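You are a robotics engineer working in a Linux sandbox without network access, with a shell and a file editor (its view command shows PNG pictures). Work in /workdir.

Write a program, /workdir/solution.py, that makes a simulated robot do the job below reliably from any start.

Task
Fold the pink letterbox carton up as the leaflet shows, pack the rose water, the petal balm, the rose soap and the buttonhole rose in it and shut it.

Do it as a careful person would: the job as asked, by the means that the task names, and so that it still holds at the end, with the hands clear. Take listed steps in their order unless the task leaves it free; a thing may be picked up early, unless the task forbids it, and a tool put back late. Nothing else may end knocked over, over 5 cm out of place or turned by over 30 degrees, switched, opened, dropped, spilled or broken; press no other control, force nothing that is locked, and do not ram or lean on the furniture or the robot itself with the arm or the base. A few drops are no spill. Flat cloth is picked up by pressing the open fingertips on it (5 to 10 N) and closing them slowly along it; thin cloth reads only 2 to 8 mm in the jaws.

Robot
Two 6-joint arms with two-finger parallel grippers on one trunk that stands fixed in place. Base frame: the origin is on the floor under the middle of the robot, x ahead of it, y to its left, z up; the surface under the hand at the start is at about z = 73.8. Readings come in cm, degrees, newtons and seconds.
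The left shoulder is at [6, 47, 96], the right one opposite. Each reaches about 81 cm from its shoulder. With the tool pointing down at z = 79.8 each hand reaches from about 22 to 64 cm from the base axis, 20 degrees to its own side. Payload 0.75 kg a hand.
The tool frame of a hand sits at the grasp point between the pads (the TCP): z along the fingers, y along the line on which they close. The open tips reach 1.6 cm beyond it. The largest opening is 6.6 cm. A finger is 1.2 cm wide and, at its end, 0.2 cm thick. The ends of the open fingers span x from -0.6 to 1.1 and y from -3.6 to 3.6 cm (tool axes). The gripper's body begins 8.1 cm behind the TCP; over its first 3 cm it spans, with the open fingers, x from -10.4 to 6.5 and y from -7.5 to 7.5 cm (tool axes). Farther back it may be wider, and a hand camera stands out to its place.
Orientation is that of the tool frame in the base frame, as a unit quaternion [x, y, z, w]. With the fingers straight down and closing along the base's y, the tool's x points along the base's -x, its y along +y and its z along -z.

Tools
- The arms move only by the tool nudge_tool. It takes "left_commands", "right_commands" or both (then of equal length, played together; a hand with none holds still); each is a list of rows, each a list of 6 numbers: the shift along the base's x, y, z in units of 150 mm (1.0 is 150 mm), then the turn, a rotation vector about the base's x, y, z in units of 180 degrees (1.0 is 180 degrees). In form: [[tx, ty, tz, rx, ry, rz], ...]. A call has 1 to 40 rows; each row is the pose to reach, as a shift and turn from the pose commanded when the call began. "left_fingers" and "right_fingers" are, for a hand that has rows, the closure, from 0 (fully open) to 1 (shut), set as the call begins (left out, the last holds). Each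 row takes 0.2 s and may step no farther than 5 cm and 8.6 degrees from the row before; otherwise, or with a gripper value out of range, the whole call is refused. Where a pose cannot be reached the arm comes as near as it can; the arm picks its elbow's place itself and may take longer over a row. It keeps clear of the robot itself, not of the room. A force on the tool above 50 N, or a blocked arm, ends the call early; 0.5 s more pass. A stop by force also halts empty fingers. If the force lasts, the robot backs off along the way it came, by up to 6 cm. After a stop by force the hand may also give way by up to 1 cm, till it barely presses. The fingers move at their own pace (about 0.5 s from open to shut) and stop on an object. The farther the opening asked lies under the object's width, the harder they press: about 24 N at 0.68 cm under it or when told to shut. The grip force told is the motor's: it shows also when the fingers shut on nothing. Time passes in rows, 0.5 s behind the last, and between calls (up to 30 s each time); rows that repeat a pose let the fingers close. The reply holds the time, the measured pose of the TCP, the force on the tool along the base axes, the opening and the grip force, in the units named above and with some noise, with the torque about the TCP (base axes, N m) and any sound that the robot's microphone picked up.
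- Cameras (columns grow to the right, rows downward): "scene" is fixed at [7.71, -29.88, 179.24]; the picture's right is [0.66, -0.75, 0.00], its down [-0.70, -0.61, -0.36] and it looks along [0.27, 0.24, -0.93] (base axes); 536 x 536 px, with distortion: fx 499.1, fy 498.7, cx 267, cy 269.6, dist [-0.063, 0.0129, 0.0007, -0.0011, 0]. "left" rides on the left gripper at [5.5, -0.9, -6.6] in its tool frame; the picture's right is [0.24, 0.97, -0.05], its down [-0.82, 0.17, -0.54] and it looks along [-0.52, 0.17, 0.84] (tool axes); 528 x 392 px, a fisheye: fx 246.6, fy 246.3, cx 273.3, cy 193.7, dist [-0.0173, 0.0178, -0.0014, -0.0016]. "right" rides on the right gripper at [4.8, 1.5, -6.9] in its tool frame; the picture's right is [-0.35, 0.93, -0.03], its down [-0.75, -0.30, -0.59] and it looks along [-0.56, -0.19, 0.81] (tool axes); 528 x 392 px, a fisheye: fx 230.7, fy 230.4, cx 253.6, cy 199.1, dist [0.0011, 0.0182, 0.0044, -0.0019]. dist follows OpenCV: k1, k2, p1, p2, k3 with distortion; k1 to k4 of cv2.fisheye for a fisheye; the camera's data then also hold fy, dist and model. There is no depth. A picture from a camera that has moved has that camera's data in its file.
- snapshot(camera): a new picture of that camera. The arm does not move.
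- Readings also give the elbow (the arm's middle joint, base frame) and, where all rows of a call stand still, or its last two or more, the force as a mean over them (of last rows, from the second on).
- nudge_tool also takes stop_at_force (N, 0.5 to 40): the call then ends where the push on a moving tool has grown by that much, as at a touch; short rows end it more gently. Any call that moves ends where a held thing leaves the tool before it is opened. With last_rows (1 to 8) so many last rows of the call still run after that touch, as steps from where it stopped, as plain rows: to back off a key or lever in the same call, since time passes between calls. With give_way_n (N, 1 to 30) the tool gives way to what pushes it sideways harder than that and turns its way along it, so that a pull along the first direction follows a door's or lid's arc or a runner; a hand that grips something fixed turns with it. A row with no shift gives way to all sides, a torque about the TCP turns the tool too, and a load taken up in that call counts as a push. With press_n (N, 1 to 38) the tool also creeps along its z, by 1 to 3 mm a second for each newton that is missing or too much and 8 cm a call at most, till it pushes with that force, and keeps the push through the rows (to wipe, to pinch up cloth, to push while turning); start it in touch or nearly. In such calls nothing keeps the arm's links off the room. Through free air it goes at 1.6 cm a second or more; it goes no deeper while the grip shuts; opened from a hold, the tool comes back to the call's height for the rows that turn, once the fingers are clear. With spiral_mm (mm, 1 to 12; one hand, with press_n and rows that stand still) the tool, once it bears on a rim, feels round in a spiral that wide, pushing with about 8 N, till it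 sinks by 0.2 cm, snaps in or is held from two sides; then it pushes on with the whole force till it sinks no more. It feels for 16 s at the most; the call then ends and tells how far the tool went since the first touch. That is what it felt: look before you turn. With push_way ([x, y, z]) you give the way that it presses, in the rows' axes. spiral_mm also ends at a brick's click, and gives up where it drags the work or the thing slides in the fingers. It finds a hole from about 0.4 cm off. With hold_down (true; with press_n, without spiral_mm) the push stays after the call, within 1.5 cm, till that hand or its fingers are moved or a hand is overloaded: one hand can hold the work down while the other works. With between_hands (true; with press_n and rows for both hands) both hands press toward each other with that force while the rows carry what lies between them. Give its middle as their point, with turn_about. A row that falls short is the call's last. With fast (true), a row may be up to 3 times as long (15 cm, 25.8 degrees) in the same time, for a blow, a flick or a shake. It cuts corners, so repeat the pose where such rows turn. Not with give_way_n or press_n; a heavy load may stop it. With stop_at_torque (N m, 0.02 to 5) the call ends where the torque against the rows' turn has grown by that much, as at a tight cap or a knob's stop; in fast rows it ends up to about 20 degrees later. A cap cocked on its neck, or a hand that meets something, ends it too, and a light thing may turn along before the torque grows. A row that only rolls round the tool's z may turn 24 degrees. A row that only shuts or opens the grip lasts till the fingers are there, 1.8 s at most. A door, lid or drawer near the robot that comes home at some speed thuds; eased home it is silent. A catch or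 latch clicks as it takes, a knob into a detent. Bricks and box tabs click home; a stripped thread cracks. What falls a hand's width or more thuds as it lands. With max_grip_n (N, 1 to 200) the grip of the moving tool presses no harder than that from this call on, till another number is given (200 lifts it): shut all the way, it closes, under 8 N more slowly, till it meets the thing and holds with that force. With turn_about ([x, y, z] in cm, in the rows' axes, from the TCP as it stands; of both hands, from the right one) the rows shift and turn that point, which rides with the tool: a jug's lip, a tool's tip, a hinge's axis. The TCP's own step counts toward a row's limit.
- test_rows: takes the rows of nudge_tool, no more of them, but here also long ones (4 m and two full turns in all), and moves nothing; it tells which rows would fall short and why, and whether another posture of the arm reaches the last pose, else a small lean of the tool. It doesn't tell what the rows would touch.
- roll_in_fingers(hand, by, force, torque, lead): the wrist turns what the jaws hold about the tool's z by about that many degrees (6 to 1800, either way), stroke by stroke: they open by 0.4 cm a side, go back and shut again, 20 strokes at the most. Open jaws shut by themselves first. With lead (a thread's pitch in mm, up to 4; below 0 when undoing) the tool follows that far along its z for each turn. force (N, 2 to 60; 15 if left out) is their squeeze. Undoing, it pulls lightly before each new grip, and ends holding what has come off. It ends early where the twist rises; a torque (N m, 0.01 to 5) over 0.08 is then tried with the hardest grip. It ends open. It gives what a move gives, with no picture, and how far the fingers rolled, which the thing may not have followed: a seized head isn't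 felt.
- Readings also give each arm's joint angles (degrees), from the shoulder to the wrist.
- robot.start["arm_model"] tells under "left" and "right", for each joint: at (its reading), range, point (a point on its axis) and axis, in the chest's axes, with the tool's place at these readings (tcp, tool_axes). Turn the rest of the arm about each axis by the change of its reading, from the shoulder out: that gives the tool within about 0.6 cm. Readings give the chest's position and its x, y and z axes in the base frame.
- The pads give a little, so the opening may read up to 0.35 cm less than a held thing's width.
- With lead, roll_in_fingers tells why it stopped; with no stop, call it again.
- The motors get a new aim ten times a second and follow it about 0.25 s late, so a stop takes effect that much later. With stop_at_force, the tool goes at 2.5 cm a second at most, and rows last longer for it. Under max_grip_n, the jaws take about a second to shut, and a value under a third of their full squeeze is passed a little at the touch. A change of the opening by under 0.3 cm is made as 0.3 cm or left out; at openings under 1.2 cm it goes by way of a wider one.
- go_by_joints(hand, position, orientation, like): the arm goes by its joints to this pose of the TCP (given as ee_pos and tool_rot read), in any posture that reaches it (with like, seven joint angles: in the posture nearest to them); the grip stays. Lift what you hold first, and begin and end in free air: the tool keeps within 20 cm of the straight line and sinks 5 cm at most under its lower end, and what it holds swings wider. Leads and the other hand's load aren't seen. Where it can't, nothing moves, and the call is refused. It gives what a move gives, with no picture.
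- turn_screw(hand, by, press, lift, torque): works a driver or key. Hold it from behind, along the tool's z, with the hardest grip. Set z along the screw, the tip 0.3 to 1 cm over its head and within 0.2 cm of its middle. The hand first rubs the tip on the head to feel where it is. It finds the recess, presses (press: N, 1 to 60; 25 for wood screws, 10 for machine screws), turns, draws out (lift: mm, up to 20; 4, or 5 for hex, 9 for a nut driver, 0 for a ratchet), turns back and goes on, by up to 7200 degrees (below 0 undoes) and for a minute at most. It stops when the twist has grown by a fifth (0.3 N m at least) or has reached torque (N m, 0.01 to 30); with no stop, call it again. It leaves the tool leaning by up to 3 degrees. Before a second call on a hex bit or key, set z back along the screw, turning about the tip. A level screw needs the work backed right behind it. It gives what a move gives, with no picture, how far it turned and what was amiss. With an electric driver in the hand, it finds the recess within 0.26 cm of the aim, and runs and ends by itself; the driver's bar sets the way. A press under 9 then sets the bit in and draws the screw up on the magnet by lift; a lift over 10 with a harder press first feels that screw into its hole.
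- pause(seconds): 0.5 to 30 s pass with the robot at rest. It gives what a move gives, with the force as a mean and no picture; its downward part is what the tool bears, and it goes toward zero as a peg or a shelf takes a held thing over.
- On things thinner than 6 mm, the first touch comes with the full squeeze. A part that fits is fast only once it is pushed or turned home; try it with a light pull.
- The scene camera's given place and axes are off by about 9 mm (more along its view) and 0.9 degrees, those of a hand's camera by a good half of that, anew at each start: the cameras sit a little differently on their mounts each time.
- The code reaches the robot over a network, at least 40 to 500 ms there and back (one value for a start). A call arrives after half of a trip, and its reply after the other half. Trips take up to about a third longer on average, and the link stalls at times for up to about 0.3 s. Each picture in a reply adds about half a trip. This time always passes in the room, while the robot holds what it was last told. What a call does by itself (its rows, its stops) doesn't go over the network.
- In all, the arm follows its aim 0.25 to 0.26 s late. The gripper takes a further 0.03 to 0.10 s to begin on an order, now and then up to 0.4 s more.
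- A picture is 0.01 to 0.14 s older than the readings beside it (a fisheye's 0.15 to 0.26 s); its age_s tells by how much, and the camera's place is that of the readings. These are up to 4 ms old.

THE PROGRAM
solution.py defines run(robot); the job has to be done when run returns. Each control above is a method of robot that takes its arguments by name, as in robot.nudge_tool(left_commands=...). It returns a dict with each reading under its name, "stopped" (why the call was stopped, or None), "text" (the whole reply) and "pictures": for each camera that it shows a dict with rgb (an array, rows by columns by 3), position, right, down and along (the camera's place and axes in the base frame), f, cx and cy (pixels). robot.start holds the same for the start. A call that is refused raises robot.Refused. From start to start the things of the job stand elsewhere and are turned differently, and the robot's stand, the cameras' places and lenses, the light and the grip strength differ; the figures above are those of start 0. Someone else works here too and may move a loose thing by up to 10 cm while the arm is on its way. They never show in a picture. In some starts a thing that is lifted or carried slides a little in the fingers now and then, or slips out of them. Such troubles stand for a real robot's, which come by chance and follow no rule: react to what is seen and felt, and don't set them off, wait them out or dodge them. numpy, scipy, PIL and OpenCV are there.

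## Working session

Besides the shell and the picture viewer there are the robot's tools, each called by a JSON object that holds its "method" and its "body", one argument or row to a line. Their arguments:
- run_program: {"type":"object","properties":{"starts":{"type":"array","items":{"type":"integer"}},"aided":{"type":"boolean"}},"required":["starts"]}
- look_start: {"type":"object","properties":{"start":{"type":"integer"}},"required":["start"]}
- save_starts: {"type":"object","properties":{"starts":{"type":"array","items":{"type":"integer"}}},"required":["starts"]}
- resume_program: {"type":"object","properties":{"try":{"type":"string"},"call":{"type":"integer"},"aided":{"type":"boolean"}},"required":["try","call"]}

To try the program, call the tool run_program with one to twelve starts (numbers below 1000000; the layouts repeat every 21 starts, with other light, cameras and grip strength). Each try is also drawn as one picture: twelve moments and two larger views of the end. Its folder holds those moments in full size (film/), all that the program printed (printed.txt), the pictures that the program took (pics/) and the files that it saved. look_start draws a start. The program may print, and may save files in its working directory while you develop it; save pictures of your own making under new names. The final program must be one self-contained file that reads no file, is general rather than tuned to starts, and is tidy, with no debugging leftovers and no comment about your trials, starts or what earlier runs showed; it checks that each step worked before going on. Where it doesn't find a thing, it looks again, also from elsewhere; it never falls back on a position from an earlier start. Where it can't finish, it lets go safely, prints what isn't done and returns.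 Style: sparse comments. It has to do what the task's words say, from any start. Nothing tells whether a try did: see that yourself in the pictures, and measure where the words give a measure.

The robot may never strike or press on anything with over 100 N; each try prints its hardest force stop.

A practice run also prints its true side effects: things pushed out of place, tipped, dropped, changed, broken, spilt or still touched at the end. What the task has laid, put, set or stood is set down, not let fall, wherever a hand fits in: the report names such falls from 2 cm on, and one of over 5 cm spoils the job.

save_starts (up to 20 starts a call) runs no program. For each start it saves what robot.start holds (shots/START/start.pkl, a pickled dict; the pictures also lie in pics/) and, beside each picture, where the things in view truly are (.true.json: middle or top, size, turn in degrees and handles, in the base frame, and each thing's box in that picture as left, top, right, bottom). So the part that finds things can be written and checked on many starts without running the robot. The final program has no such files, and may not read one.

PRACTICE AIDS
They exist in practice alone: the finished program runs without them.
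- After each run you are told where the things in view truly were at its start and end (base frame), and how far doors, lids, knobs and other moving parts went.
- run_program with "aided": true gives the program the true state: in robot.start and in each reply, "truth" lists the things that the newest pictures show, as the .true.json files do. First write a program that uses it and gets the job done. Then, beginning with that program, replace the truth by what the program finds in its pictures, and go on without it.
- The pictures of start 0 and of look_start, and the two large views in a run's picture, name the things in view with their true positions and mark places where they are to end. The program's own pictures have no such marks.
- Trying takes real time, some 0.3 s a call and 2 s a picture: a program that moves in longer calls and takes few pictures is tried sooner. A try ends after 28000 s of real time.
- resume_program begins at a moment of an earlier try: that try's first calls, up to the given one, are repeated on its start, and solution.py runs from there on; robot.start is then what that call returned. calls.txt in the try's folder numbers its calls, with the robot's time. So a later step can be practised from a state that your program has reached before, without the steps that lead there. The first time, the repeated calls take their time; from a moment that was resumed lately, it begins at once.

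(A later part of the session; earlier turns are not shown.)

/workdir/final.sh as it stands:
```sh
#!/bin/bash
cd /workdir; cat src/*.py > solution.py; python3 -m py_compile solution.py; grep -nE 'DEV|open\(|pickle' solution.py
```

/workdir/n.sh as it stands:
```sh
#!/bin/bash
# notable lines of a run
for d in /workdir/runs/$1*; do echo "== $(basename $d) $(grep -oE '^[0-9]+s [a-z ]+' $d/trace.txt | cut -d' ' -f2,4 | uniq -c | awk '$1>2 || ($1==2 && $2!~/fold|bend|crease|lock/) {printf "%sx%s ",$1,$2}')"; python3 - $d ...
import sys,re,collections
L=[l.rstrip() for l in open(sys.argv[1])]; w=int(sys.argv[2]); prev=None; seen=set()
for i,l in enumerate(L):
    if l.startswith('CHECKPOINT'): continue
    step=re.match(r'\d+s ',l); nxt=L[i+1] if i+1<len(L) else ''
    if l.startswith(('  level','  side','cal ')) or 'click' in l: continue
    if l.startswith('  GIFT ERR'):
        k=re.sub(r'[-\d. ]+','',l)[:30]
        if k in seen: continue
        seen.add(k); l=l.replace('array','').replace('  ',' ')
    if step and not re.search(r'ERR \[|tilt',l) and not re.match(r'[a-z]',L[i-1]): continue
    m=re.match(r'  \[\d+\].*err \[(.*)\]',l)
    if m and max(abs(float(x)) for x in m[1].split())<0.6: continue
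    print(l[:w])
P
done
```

```bash
cd /workdir; ./n.sh 102 120 | grep -v 'held thing left\|WHY\|!!\|LIMIT' | head -90
```

```text
== 102_start1010 2xslide 2xlift 3xfold 2x 
  [51]  rose at [ 42.7 -35.9] 320
  [63]  balm at [44.3 26.5] 0
make room: the jaws shut to 0.0 cm
  [77]  balm at [36.2 25.3] 0
lift a side: the jaws shut to 0.0 cm
321s lift a side [161] [42.5  5.7] y182 side+=0 front ear+=0 a0.61
  [360] water at [32.  31.9] 32
  [374]  balm at [41.9 35.8] 0
  [387]  soap at [ 26.3 -43.4] 28
  [403]  rose at [ 50.2 -37.6] 56
  inside {'ater': [5.5, -0.8], 'rose': [-1.7, 4.0], 'soap': [-4.9, -2.1], 'balm': [0.9, -2.4]}
The carton is folded, packed and shut.
== 102_start1012 2xlift 2xraise 2x 
  [51]  rose at [ 50.7 -31.3] 8
  [64]  balm at [41.6 27.7] 0
make room: the jaws shut to 0.0 cm
  [79]  balm at [46.7 31.3] 0
lift a side: the jaws shut to 0.0 cm
363s lift a side [153] [43.6  6.9] y181 side+=0 front ear+=-3 a0.56
raise the back wall: the jaws shut to 0.0 cm
771s raise the back [301] [42.2  0.7] y171 back=0 lid=0 flap=3 a0.60
  [373] water at [35.6 43.3] 44
  [387]  balm at [44.  38.2] 0
  [402]  soap at [ 38.6 -44.6] 48
  [414]  rose at [ 50.1 -39.9] 44
  inside {'ater': [-5.3, -1.9], 'rose': [0.3, 4.0], 'soap': [5.3, -3.5], 'balm': [-0.4, -1.7]}
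The carton is folded, packed and shut.
== 102_start1016 2xslide 2x 
  [282] water at [ 30.8 -37.1] 72
  [299]  balm at [71.3 19. ] 0
  [307]  balm at [58.6 26.5] 0
  [321]  soap at [54.5 38.5] 160
  [335]  rose at [ 42.3 -48.7] 324
  inside {'ater': [-5.3, 1.9], 'rose': [1.0, -3.6], 'soap': [5.5, 3.5], 'balm': [-0.4, 1.7]}
The carton is folded, packed and shut.
== 102_start1017 2xslide 2x 
  [189]  balm at [ 44.9 -41.6] 0
  [304] water at [53.3 34.9] 124
  [318]  balm at [ 46.4 -44.6] 0
  [335]  soap at [30.8 31.6] 172
  [349]  rose at [ 57.8 -35.8] 348
  inside {'rose': [-0.9, 4.2], 'soap': [-5.2, -2.2], 'balm': [0.4, -1.3]}
The carton is folded, packed and shut.
== 102_start1018 3xslide 6xlift 2x 
  [51] water at [41.  27.1] 32
make room: the jaws shut to 0.0 cm
  [66] water at [34.4 21.7] 32
  [80]  soap at [63.2 21.7] 12
lift a side: the jaws shut to 0.0 cm
363s lift a side [176] [43.2  6.4] y180 side+=3 front ear+=-2 a0.65
lift a side: the jaws shut to 0.0 cm
407s lift a side [201] [43.3  6.5] y180 side+=0 front ear+=0 a0.66
lift a side: the jaws shut to 0.0 cm
452s lift a side [226] [43.3  6.7] y180 side+=3 front ear+=-2 a0.65
lift a side: the jaws shut to 0.0 cm
496s lift a side [251] [43.5  6.9] y181 side+=0 front ear+=-2 a0.65
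lift a side: the jaws shut to 0.0 cm
541s lift a side [276] [43.6  7.3] y181 side+=3 front ear+=-2 a0.65
  [471] water at [34.1 31.9] 40
  [484]  balm at [ 29.6 -38.9] 0
  [500]  soap at [54.5 31.6] 12
  [517]  rose at [ 51.4 -40.4] 16
  inside {'ater': [5.5, -1.1], 'rose': [-0.2, 4.3], 'soap': [-5.3, -2.1], 'balm': [0.5, -1.9]}
The carton is folded, packed and shut.
== 102_start1020 2x 
  [51]  rose at [ 54.6 -23.2] 336
  [188] water at [ 33.8 -41.3] 12
  [303] water at [ 34.1 -42.2] 140
  [317]  balm at [43.1 40. ] 0
  [329]  soap at [32.6 40.6] 116
  [346]  rose at [ 56.2 -32. ] 16
  inside {'ater': [-5.2, -1.9], 'rose': [0.5, 4.1], 'soap': [5.1, -1.7], 'balm': [-0.8, -1.5]}
The carton is folded, packed and shut.
== 102_start1021 2x 
  [51]  rose at [ 57.8 -31.7] 332
  [65]  soap at [26.6 28.3] 40
  [78]  balm at [59.3 27.1] 0
  [216] water at [ 42.8 -35.6] 80
  [331] water at [ 47.9 -44.3] 168
  [346]  balm at [52.1 30.1] 0
pack: the jaws shut to 0.0 cm
  inside {'ater': [5.3, -1.4]}
  [360]  balm at [45.5 24.1] 0
  [376]  soap at [32.  30.1] 40
  [391]  rose at [ 55.9 -36.2] 16
  inside {'ater': [5.3, -1.4], 'rose': [-0.9, 3.9], 'soap': [-5.1, -2.7], 'balm': [0.8, -1.8]}
The carton is folded, packed and shut.
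== 102_start1022 2xraise 2x 
  [51]  rose at [ 39.5 -36. ] 8
```

```bash
cd /workdir; ls; wc -l src/*.py; cat final.sh build.sh; cat src/i_fold.py
```

```text
__pycache__
build.sh
dev
dry.sh
final.sh
n.sh
pics
runs
shots
solution.py
src
start0
t.sh
v
  171 src/a_geometry.py
  103 src/b_carton.py
   68 src/c_blank.py
  209 src/d_arms.py
   92 src/e_calibrate.py
  128 src/f_track.py
  125 src/g_gifts.py
   88 src/g_grips.py
  206 src/h_job.py
  307 src/i_fold.py
  291 src/j_pack.py
   72 src/k_shut.py
   38 src/l_run.py
 1898 total
#!/bin/bash
cd /workdir; cat src/*.py > solution.py; python3 -m py_compile solution.py; grep -nE 'DEV|open\(|pickle' solution.py
#!/bin/bash
cd /workdir; cat src/*.py dev/devtail.py dev/aid.py dev/exp.py > solution.py; python3 -m py_compile solution.py
# ---------------------------------------------------------------- folding

FRONT_SHUT = {'front': 89.5, 'top': 85, 'inner': 94}
FRONT_SPRUNG = {'front': 51, 'top': 50, 'inner': 55}


def sign(s):
    return '+' if s > 0 else '-'


def facing(normal, toward):
    """Tool axes with the jaws closing along the normal."""
    z = unit(toward - normal * (toward @ normal))
    return np.column_stack([np.cross(normal, z), normal, z])


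def pry(job, hand, edge, way, force, arc, attempt):
    """Catch an edge that lies on the table with one pad and lift it along an arc of (rise, advance, tilt)."""
    def pad(advance, rise=0.0, tilt=10, push=(0, 0, 0)):
        return job.tip(edge + advance * w + rise * UP, way * tilt, -2.97 * way, push)

    w, gap, force = way * Y, 0.6 + 0.3 * attempt, force * (1 + attempt / 3)
    across = np.cross(UP, unit((edge - job.carton.local(shoulder(hand.name))) * [1, 1, 0]))
    across *= 2 * np.sign(across @ w)
    hand.travel(pad(-gap, 2), pad(-gap, 1), jaws=5.94)
    free = hand.arm.lag[2]
    hand.move(pad(-gap), pad(-gap, -0.4, push=-8 * UP), step=0.4)
    edge = edge + np.clip(hand.arm.lag[2] - 0.4 - free, -1, 0.1) * UP
    hand.move(pad(-gap, 1), pad(-gap), pad(-gap, push=-3 * UP), pad(-gap, push=3 * w - 3 * UP), pad(0, push=3 * w - 3 * UP),
              pad(0, push=max(4, force) * w - 2 * UP + across), step=0.4, braced=True)
    hand.move(*[pad(0, push=force * w - UP + across)] * 2, *[pad(d, h, tilt, force * w + across) for h, d, tilt in arc],
              step=arc[-1][0] / 17, rest=8, jaws=0, grip=force + 1.5)
    return pad


def hold_blank(job):
    job.rear.hold_down((0, 6, 0), frame(lean(-Y, 35), Y))


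def hold_tray(job):
    job.fore.hold_down((0, 0, 0), job.axes(lean(vec(-0.4 * job.near, 1, 0), 22)))


def behind_side(job, s, a, r=4.5, inward=0, down=0, yaw=0):
    """Waypoint with the open jaws astride a side that stands at an angle; the outer pad is on it, unless the push is outward."""
    wall = 'side' + sign(s)
    p = FLAT.folded({wall: a}).on(wall, (10.15 + r) * s, -6.2, -HALF) + 0.6 * sin(yaw) * s * X
    R = facing(-job.near * s * rot(UP, s * yaw) @ X, lean(Y, 18 - yaw / 8 + (s != job.near) * max(0, 70 - a) / 8))
    return tip_at(p, R, (2.36 if inward < 0 else -2.64) * job.near, (-inward * s, 0, -down))


def square_side(job, s):
    """Rock a side out and in, so that its ear's tip neither sticks in a slot nor rises into the inner wall's way."""
    hand = job.fore
    hand.travel(behind_side(job, s, 70, 5.8), height=9, step=2, jaws=5.3)
    hand.move(*[behind_side(job, s, a, 4.2, push) for a, push in ((72, 0), (84, -0.5), (72, 0), (100, 3), (100, 3), (72, 0))], braced=True)


def raise_side(job, s):
    """Break a side's crease by its ear, then fold it far enough over that it springs back to upright."""
    hand, wall, ear, behind = job.fore, 'side' + sign(s), 'front ear' + sign(s), partial(behind_side, job, s)

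    def by_ear(a, force=0):
        shape = FLAT.folded({wall: a, ear: 72})
        p = shape.on(ear, 13.8 * s, -11.4)
        R = facing(-job.near * shape.poses[ear][1][:, 2], rot(Y, -0.45 * s * a) @ lean(Y, 18))
        return tip_at(p, R, 0, force * unit(np.cross(-s * Y, p - 10.15 * s * X)))

    def start(attempt):
        hold_blank(job)
        if job.angle(ear) < 20:
            pad = pry(job, hand, vec(12.6 * s, -13.8, 0), 1, 2, ((1.04, 0.09, 10), (1.85, 0.29, 16), (2.63, 0.61, 23), (3.18, 0.91, 28)), attempt)
            hand.move(pad(-1, 3, 28), jaws=5.94, braced=True)
        else:
            hand.travel(job.tip((12.6 * s, -14.8, 3), 28, -2.97), jaws=5.94)
        hand.move(*[job.tip((12.6 * s, y, 1.1), 28, -2.97) for y in (-14.8, -12.8)], by_ear(0))
        hand.pinch(grip=14)
        hand.move(*[by_ear(a, 5) for a in (3, 10, 20, 30)], *[by_ear(a, 4) for a in (40, 50, 65)], step=0.6, rest=8, braced=True)
        hand.move(by_ear(45), braced=True)
        hand.let_go(1.7, hand.here(back=4), hand.here(back=4, up=4))

    def overfold(attempt):
        hold_blank(job)
        now = job.angle(wall)
        hand.travel(behind(now - 14, 5.8), height=10, step=1.5, jaws=5.3)
        hand.move(*[behind(a, r, 3) for a, r in ((15, 4.5), (35, 4.3), (50, 4), (70, 3.5)) if a > now - 25], behind(86, 3, 3), braced=True)
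        if job.angle(ear) > 0:
            hand.move(*[behind(88, 3, 3, yaw=yaw) for yaw in (30, 55, 76)], rest=3, braced=True)
            hand.move(*[behind(88, 3, 3, yaw=yaw) for yaw in (55, 30)], braced=True)
        end = 158 + 4 * attempt
        hand.move(behind(90, 4.5, 3), behind(110, 4.5, 4, 2), behind(125, 4.5, 5, 5), behind(142, 4.5, 5, 11), behind(end, 4.5, 5, 18),
                  step=0.6, braced=True)
        short = hand.arm.lag[2]
        hand.move(behind(end, 4.5, 5, 18 + np.clip(12 * short, -6, 12)), rest=22, braced=True)
        hand.move(*[behind(a) for a in (140, 120, 100, 80, 65)], braced=True)
        hand.move(hand.here(up=7), step=2)

    job.insist('lift a side', start, lambda: job.angle(wall) > 15, {wall: 28, ear: 40})
    job.insist('stand a side up', overfold, lambda: job.angle(wall) > 84, {wall: 91, ear: -30, 'back ear' + sign(s): -38})


def fold_ear(job, end, s):
    """Sweep an ear in, far enough that it springs back to square."""
    wall, ear = 'side' + sign(s), f'{end} ear' + sign(s)
    hand, k, hold = (job.fore, -1, lambda: hold_blank(job)) if end == 'front' else (job.rear, 1, lambda: press_front_wall(job))

    def behind(a):
        yaw = np.clip(0.75 * a, -10, 97)
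        R = frame(lean(-k * Y, 8 + max(a, 0) / 11), vec(-s * sin(yaw), k * cos(yaw), 0))
        return tip_at(FLAT.folded({wall: 88, ear: a}).on(ear, 11.2 * s, 12.1 * k, -0.25), R, 1.5 * k * s)

    def sweep(attempt):
        hold()
        start = min(job.angle(ear) - 20, 55)
        hand.travel(behind(start), jaws=3)
        hand.move(*[behind(a) for a in (0, 25, 50, 70, 90, 110, 130, 153 + 7 * k + 5 * attempt) if a > start], rest=20)
        hand.move(*[behind(a) for a in (120, 95, 72)], step=1.5)
        if end == 'front':
            square_side(job, s)
        hand.move(hand.here(up=9), step=2)

    job.insist(f'fold a {end} ear in', sweep, lambda: job.angle(ear) > 78 + 4 * k, {ear: 86} | ({wall: 88} if end == 'front' else {}))


def fold_front(job):
    """Raise the front wall and roll its top and inner wall in over the ears until the tabs click into their slots."""
    hand, rear, x, locked = job.fore, job.rear, -6.8 * job.near, []

    def curled(a, t):
        return FLAT.folded({'front': a, 'top': t / 2, 'inner': t / 2})

    def by_end(a, t):
        shape = curled(a, t)
        return tip_at(shape.on('inner', 0, -17.6), job.axes(shape.poses['inner'][1][:, 1]))

    def behind(a, t, off=0):
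        return job.tip(curled(a, t).on('inner', x, -16.5, -0.2) - off * Y, 48, 1.8)

    def astride(a, height, tilt, down=0, off=0, jaws=3.6):
        """Waypoint with the outer fingertip on the front wall, while the other one bears on the inner wall."""
        return job.tip(curled(a, 0).on('front', x, -8.15 - height, -HALF) - off * Y, tilt, -jaws / 2, vec(0, down / 3, -down))

    def over_top(y, height, down=0):
        """The back of the lower finger lies level here; a fingertip would wedge itself into the crease."""
        return job.tip((-x, y, height), -70, 0, vec(0, down / 6, -down))

    def start(attempt):
        hold_blank(job)
        if job.angle('front', 'top', 'inner') < 15:
            pad = pry(job, hand, vec(0, -19.3, 0), 1, 7, ((1, 0.05, 10), (2, 0.3, 10), (2.9, 0.7, 10), (3.5, 1.2, 10), (3.9, 2, 14)), attempt)
            hand.move(pad(-1, 3, 30), jaws=5.94, braced=True)
        else:
            hand.travel(job.tip((0, -20.3, 3), 30, -2.97), jaws=5.94)
        hand.move(*[job.tip((0, y, 0.75), 35, -2.97) for y in (-20.3, -18.5)], by_end(2, 50), step=0.7)
        hand.pinch(grip=20)
        hand.move(by_end(30, 40), by_end(50, 40), by_end(70, 35), by_end(85, 25), step=0.6, rest=5)
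        hand.move(by_end(65, 45), by_end(45, 65), by_end(42, 45))
        hand.let_go(3, hand.here(back=4.5))

    def roll(attempt):
        hold_blank(job)
        now, curl = job.angle('front') - 3, job.angle('top', 'inner')
        if curl < 70:
            for s in (1, -1) * bool(attempt):
                hand.travel(behind_side(job, s, 80, 13), height=13, jaws=5.3)
                square_side(job, s)
            hand.travel(behind(now, curl, off=5), height=12, jaws=3.6)
            hand.move(behind(now, curl), behind(60, 30), behind(80, 40), astride(90, 4.6, 48, 2), step=0.7, braced=True)
        else:
            hand.travel(astride(now, 6.5, 60, off=2.5), height=12, jaws=3.6)
            hand.move(astride(now, 4.2, 60), astride(70, 4, 50, 1), step=0.7, braced=True)
        hand.move(astride(90, 3.8, 35, 5), astride(90, 3.2, 15, 6), astride(90, 2.6, 0, 6), step=0.5, braced=True)
        hand.move(astride(90, 2.2, -8, 5, off=0.45, jaws=2.9), other=[rear.here(push=-12 * UP)], step=0.5, jaws=2.9)
        for tilt in (6, 10, 14):
            # As the hand tips back, the inner pad lifts the tabs over the bottom.
            hand.move(hand.here(), job.tip((x, -7.6, 1.7), -7), job.tip((x, -7.9, 2), tilt), job.tip((x, -7.8, 2)), step=0.3, rest=2, jaws=0)
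            if 0.6 < hand.arm.opening < 1.25:
                return
        raise Missed('the inner wall does not go in')

    def lock(attempt):
        job.rig.heard = ''
        if front_stands(job):
            hand.hold_front_wall(x)
        else:
            roll(attempt)
        hand.holds = 'wall'
        rear.release()
        rear.travel(over_top(2, 8), over_top(-9.3, 7.3), height=10, step=2, jaws=0)
        hand.ease_grip(6)
        rear.move(over_top(-9.3, 6.3), over_top(-9.3, 5.8, 28), other=[hand.here(), hand.here(push=-12 * UP)], step=0.4)
        for _ in range(6):
            # Between the pads the tabs only creep into their slots; once they are in, they snap home as the jaws open.
            if 'click' not in job.rig.heard:
                job.rig.call('pause', seconds=4)
        hand.release()
        rear.move(over_top(-9.3, 6), over_top(-9.3, 7.5), over_top(0, 9), over_top(0, 13), step=1.5)
        locked.append('click' in job.rig.heard or len(locked) > 1)

    job.insist('lift the front wall', start, lambda: job.angle('front') > 22, {'front': 38, 'top': 18, 'inner': 14})
    job.insist('lock the front wall', lock, lambda: front_stands(job) and any(locked[-1:]), FRONT_SHUT, FRONT_SPRUNG)
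    job.carton = job.carton.folded({name + s: 90 for name in ('side', 'front ear') for s in '+-'})


def front_stands(job):
    return job.angle('front') > 82 and job.angle('top', 'inner') > 165


def press_front_wall(job):
    job.fore.hold_front_wall()
    job.fore.move(job.fore.here(push=-12 * UP))


def by_flap(job, back, lid, flap, along=2.7, x=0.0, lift=0.0):
    """Waypoint with the jaws on the flap; the lid's angle counts from the table."""
    shape = FLAT.folded({'back': back, 'lid': lid - back, 'flap': flap})
    return tip_at(shape.on('flap', x * job.near, 28.7 + along), job.axes(-shape.poses['flap'][1][:, 1]), 0, lift * UP)


def take_flap(job, x=0.0):
    now = job.angle('back'), job.angle('back', 'lid'), job.angle('flap')
    job.rear.travel(by_flap(job, *now, 8, x), by_flap(job, *now, x=x), height=12, step=2, jaws=5.5)
    job.rear.pinch()


def raise_back(job):
    """Pull the back wall up by the lid, which breaks the creases of both."""
    hand, x = job.rear, -4 * job.near

    def pull(attempt):
        hold_tray(job)
        if job.angle('back', 'lid', 'flap') > 40:
            take_flap(job, 6)
        else:
            if job.angle('back', 'lid') < 4:
                arc = [(h, h * h / 38, max(10, 3.5 * h - 21)) for h in (1, 2, 4, 6, 8, 10, 12, 14)]
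                pad = pry(job, hand, vec(x, 33.2, 0), -1, 3, arc, attempt)
                hand.move(*[hand.here()] * 3, pad(-5.3, 16.2, 28), pad(-1, 1, 35), jaws=5.94, braced=True)
            else:
                hand.travel(job.tip((x, 34.2, 1), -35, 2.97), height=14, jaws=5.94)
            hand.move(job.tip((x, 31.7, 1), -40, 2.97), by_flap(job, 0, 20, 25, x=-4), by_flap(job, 0, 35, 10, x=-4), by_flap(job, 0, 50, 0, x=6))
            hand.pinch()
        hand.move(by_flap(job, 0, 70, 0, x=6), by_flap(job, 0, 88, 0, x=6))
        hand.move(*[by_flap(job, a, 88, 0, x=6, lift=6 * cos(a)) for a in (10, 30, 50)], by_flap(job, 70, 100, -12, x=6, lift=5),
                  by_flap(job, 86, 108, -22, x=6, lift=8), step=0.6, rest=10)
        hand.move(by_flap(job, 60, 90, 0, x=6), by_flap(job, 48, 70, 0, x=6), by_flap(job, 45, 60, 0, x=6), step=1.5)
        hand.let_go(OPEN, hand.here(back=5))

    job.insist('raise the back wall', pull, lambda: job.angle('back') > 20, {'back': 37, 'lid': 23, 'flap': 0})


def bend_wing(job, s):
    """Pinch a wing of the raised lid and roll it in."""
    hand, wing = job.rear, 'wing' + sign(s)

    def on_wing(a, r=3.1, back=0):
        t, R = FLAT.folded(job.carton.angles).poses['lid']
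        out, tilt = vec(s * cos(a), 0, sin(a)), 6 + a / 10
        return tip_at(t + R @ (vec(9.7 * s, 25.1 + back, 0) + r * out), R @ frame(-cos(tilt) * Y - sin(tilt) * out, s * job.near * out))

    def roll(attempt):
        hold_tray(job)
        now = job.angle(wing)
        hand.travel(on_wing(now, 3.6, 8), on_wing(now, 3.6, 5), on_wing(now), height=22, step=2, jaws=OPEN)
        hand.pinch()
        hand.move(*[on_wing(a) for a in range(25, 126, 25) if a > now], rest=10)
        hand.move(on_wing(100), on_wing(75))
        hand.move(on_wing(75), on_wing(70, 3.6, 8), step=2.5, jaws=2)

    job.insist('bend a wing in', roll, lambda: job.angle(wing) > 50, {wing: 68, 'back': 37, 'lid': 23})


def bend_flap(job):
    """Fold the flap in while laying the lid back. The flap stays springy, for that is what keeps the lid shut."""
    hand = job.rear

    def fold(attempt):
        hold_tray(job)
        take_flap(job)
        lowering = [by_flap(job, *shape) for shape in ((18, 38, 18), (3, 15, 45)) if shape[1] < job.angle('back', 'lid')]
        hand.move(*lowering, by_flap(job, 0, 3, 75), by_flap(job, 0, 1, 100), by_flap(job, 0, 1, 122 + 4 * attempt), rest=15)
        hand.move(by_flap(job, 0, 1, 100), by_flap(job, 0, 2, 75))
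        hand.let_go(3, by_flap(job, 0, 2, 75, 11))

    job.insist('bend the flap in', fold, lambda: job.angle('flap') > 56 and job.angle('back', 'lid') < 28, {'back': 1, 'lid': 8, 'flap': 66})


def crease_wing(job, s):
    """Press a wing over on to the lying lid, so that it springs back to square."""
    hand, wing = job.rear, 'wing' + sign(s)

    def outside(out, height, down=0.0, above=0.0):
        R = frame(lean(s * X, np.degrees(np.arcsin((height - 0.6) / 6))), Y)
        return tip_at(vec((9.7 + out) * s, 22.5, HALF + height + above), R, 3 * np.sign(s * R[0, 1]), -down * UP)

    def behind(a, down=0.0):
        return outside(3.2 * cos(a), 3.2 * sin(a) + 0.2, down)

    def press(attempt):
        hold_tray(job)
        hand.travel(outside(3.3, 3, above=7), outside(3.3, 3), step=1.5, jaws=6)
        hand.move(*[behind(a) for a in (70, 90, 110, 130, 150)], behind(170, 3 + 6 * attempt), step=0.7, rest=20)
        hand.move(behind(140), behind(110), behind(85), outside(1, 3, above=9), step=1.5)

    job.insist('crease a wing', press, lambda: job.angle(wing) > 84, {wing: 93, 'lid': 5})
```

```bash
cd /workdir; cat t.sh n.sh
```

```text
#!/bin/bash
# t.sh RUN [grep pattern]
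for d in /workdir/runs/$1*; do echo "== $(basename $d)"; grep -vE "WHY|left hand\): the force" $d/trace.txt | grep -E "${2:-.}" | cut -c1-${3:-150}; done
#!/bin/bash
# notable lines of a run
for d in /workdir/runs/$1*; do echo "== $(basename $d) $(grep -oE '^[0-9]+s [a-z ]+' $d/trace.txt | cut -d' ' -f2,4 | uniq -c | awk '$1>2 || ($1==2 && $2!~/fold|bend|crease|lock/) {printf "%sx%s ",$1,$2}')"; python3 - $d/trace.txt "${2:-150}" <<'P'
import sys,re,collections
L=[l.rstrip() for l in open(sys.argv[1])]; w=int(sys.argv[2]); prev=None; seen=set()
for i,l in enumerate(L):
    if l.startswith('CHECKPOINT'): continue
    step=re.match(r'\d+s ',l); nxt=L[i+1] if i+1<len(L) else ''
    if l.startswith(('  level','  side','cal ')) or 'click' in l: continue
    if l.startswith('  GIFT ERR'):
        k=re.sub(r'[-\d. ]+','',l)[:30]
        if k in seen: continue
        seen.add(k); l=l.replace('array','').replace('  ',' ')
    if step and not re.search(r'ERR \[|tilt',l) and not re.match(r'[a-z]',L[i-1]): continue
    m=re.match(r'  \[\d+\].*err \[(.*)\]',l)
    if m and max(abs(float(x)) for x in m[1].split())<0.6: continue
    print(l[:w])
P
done
```

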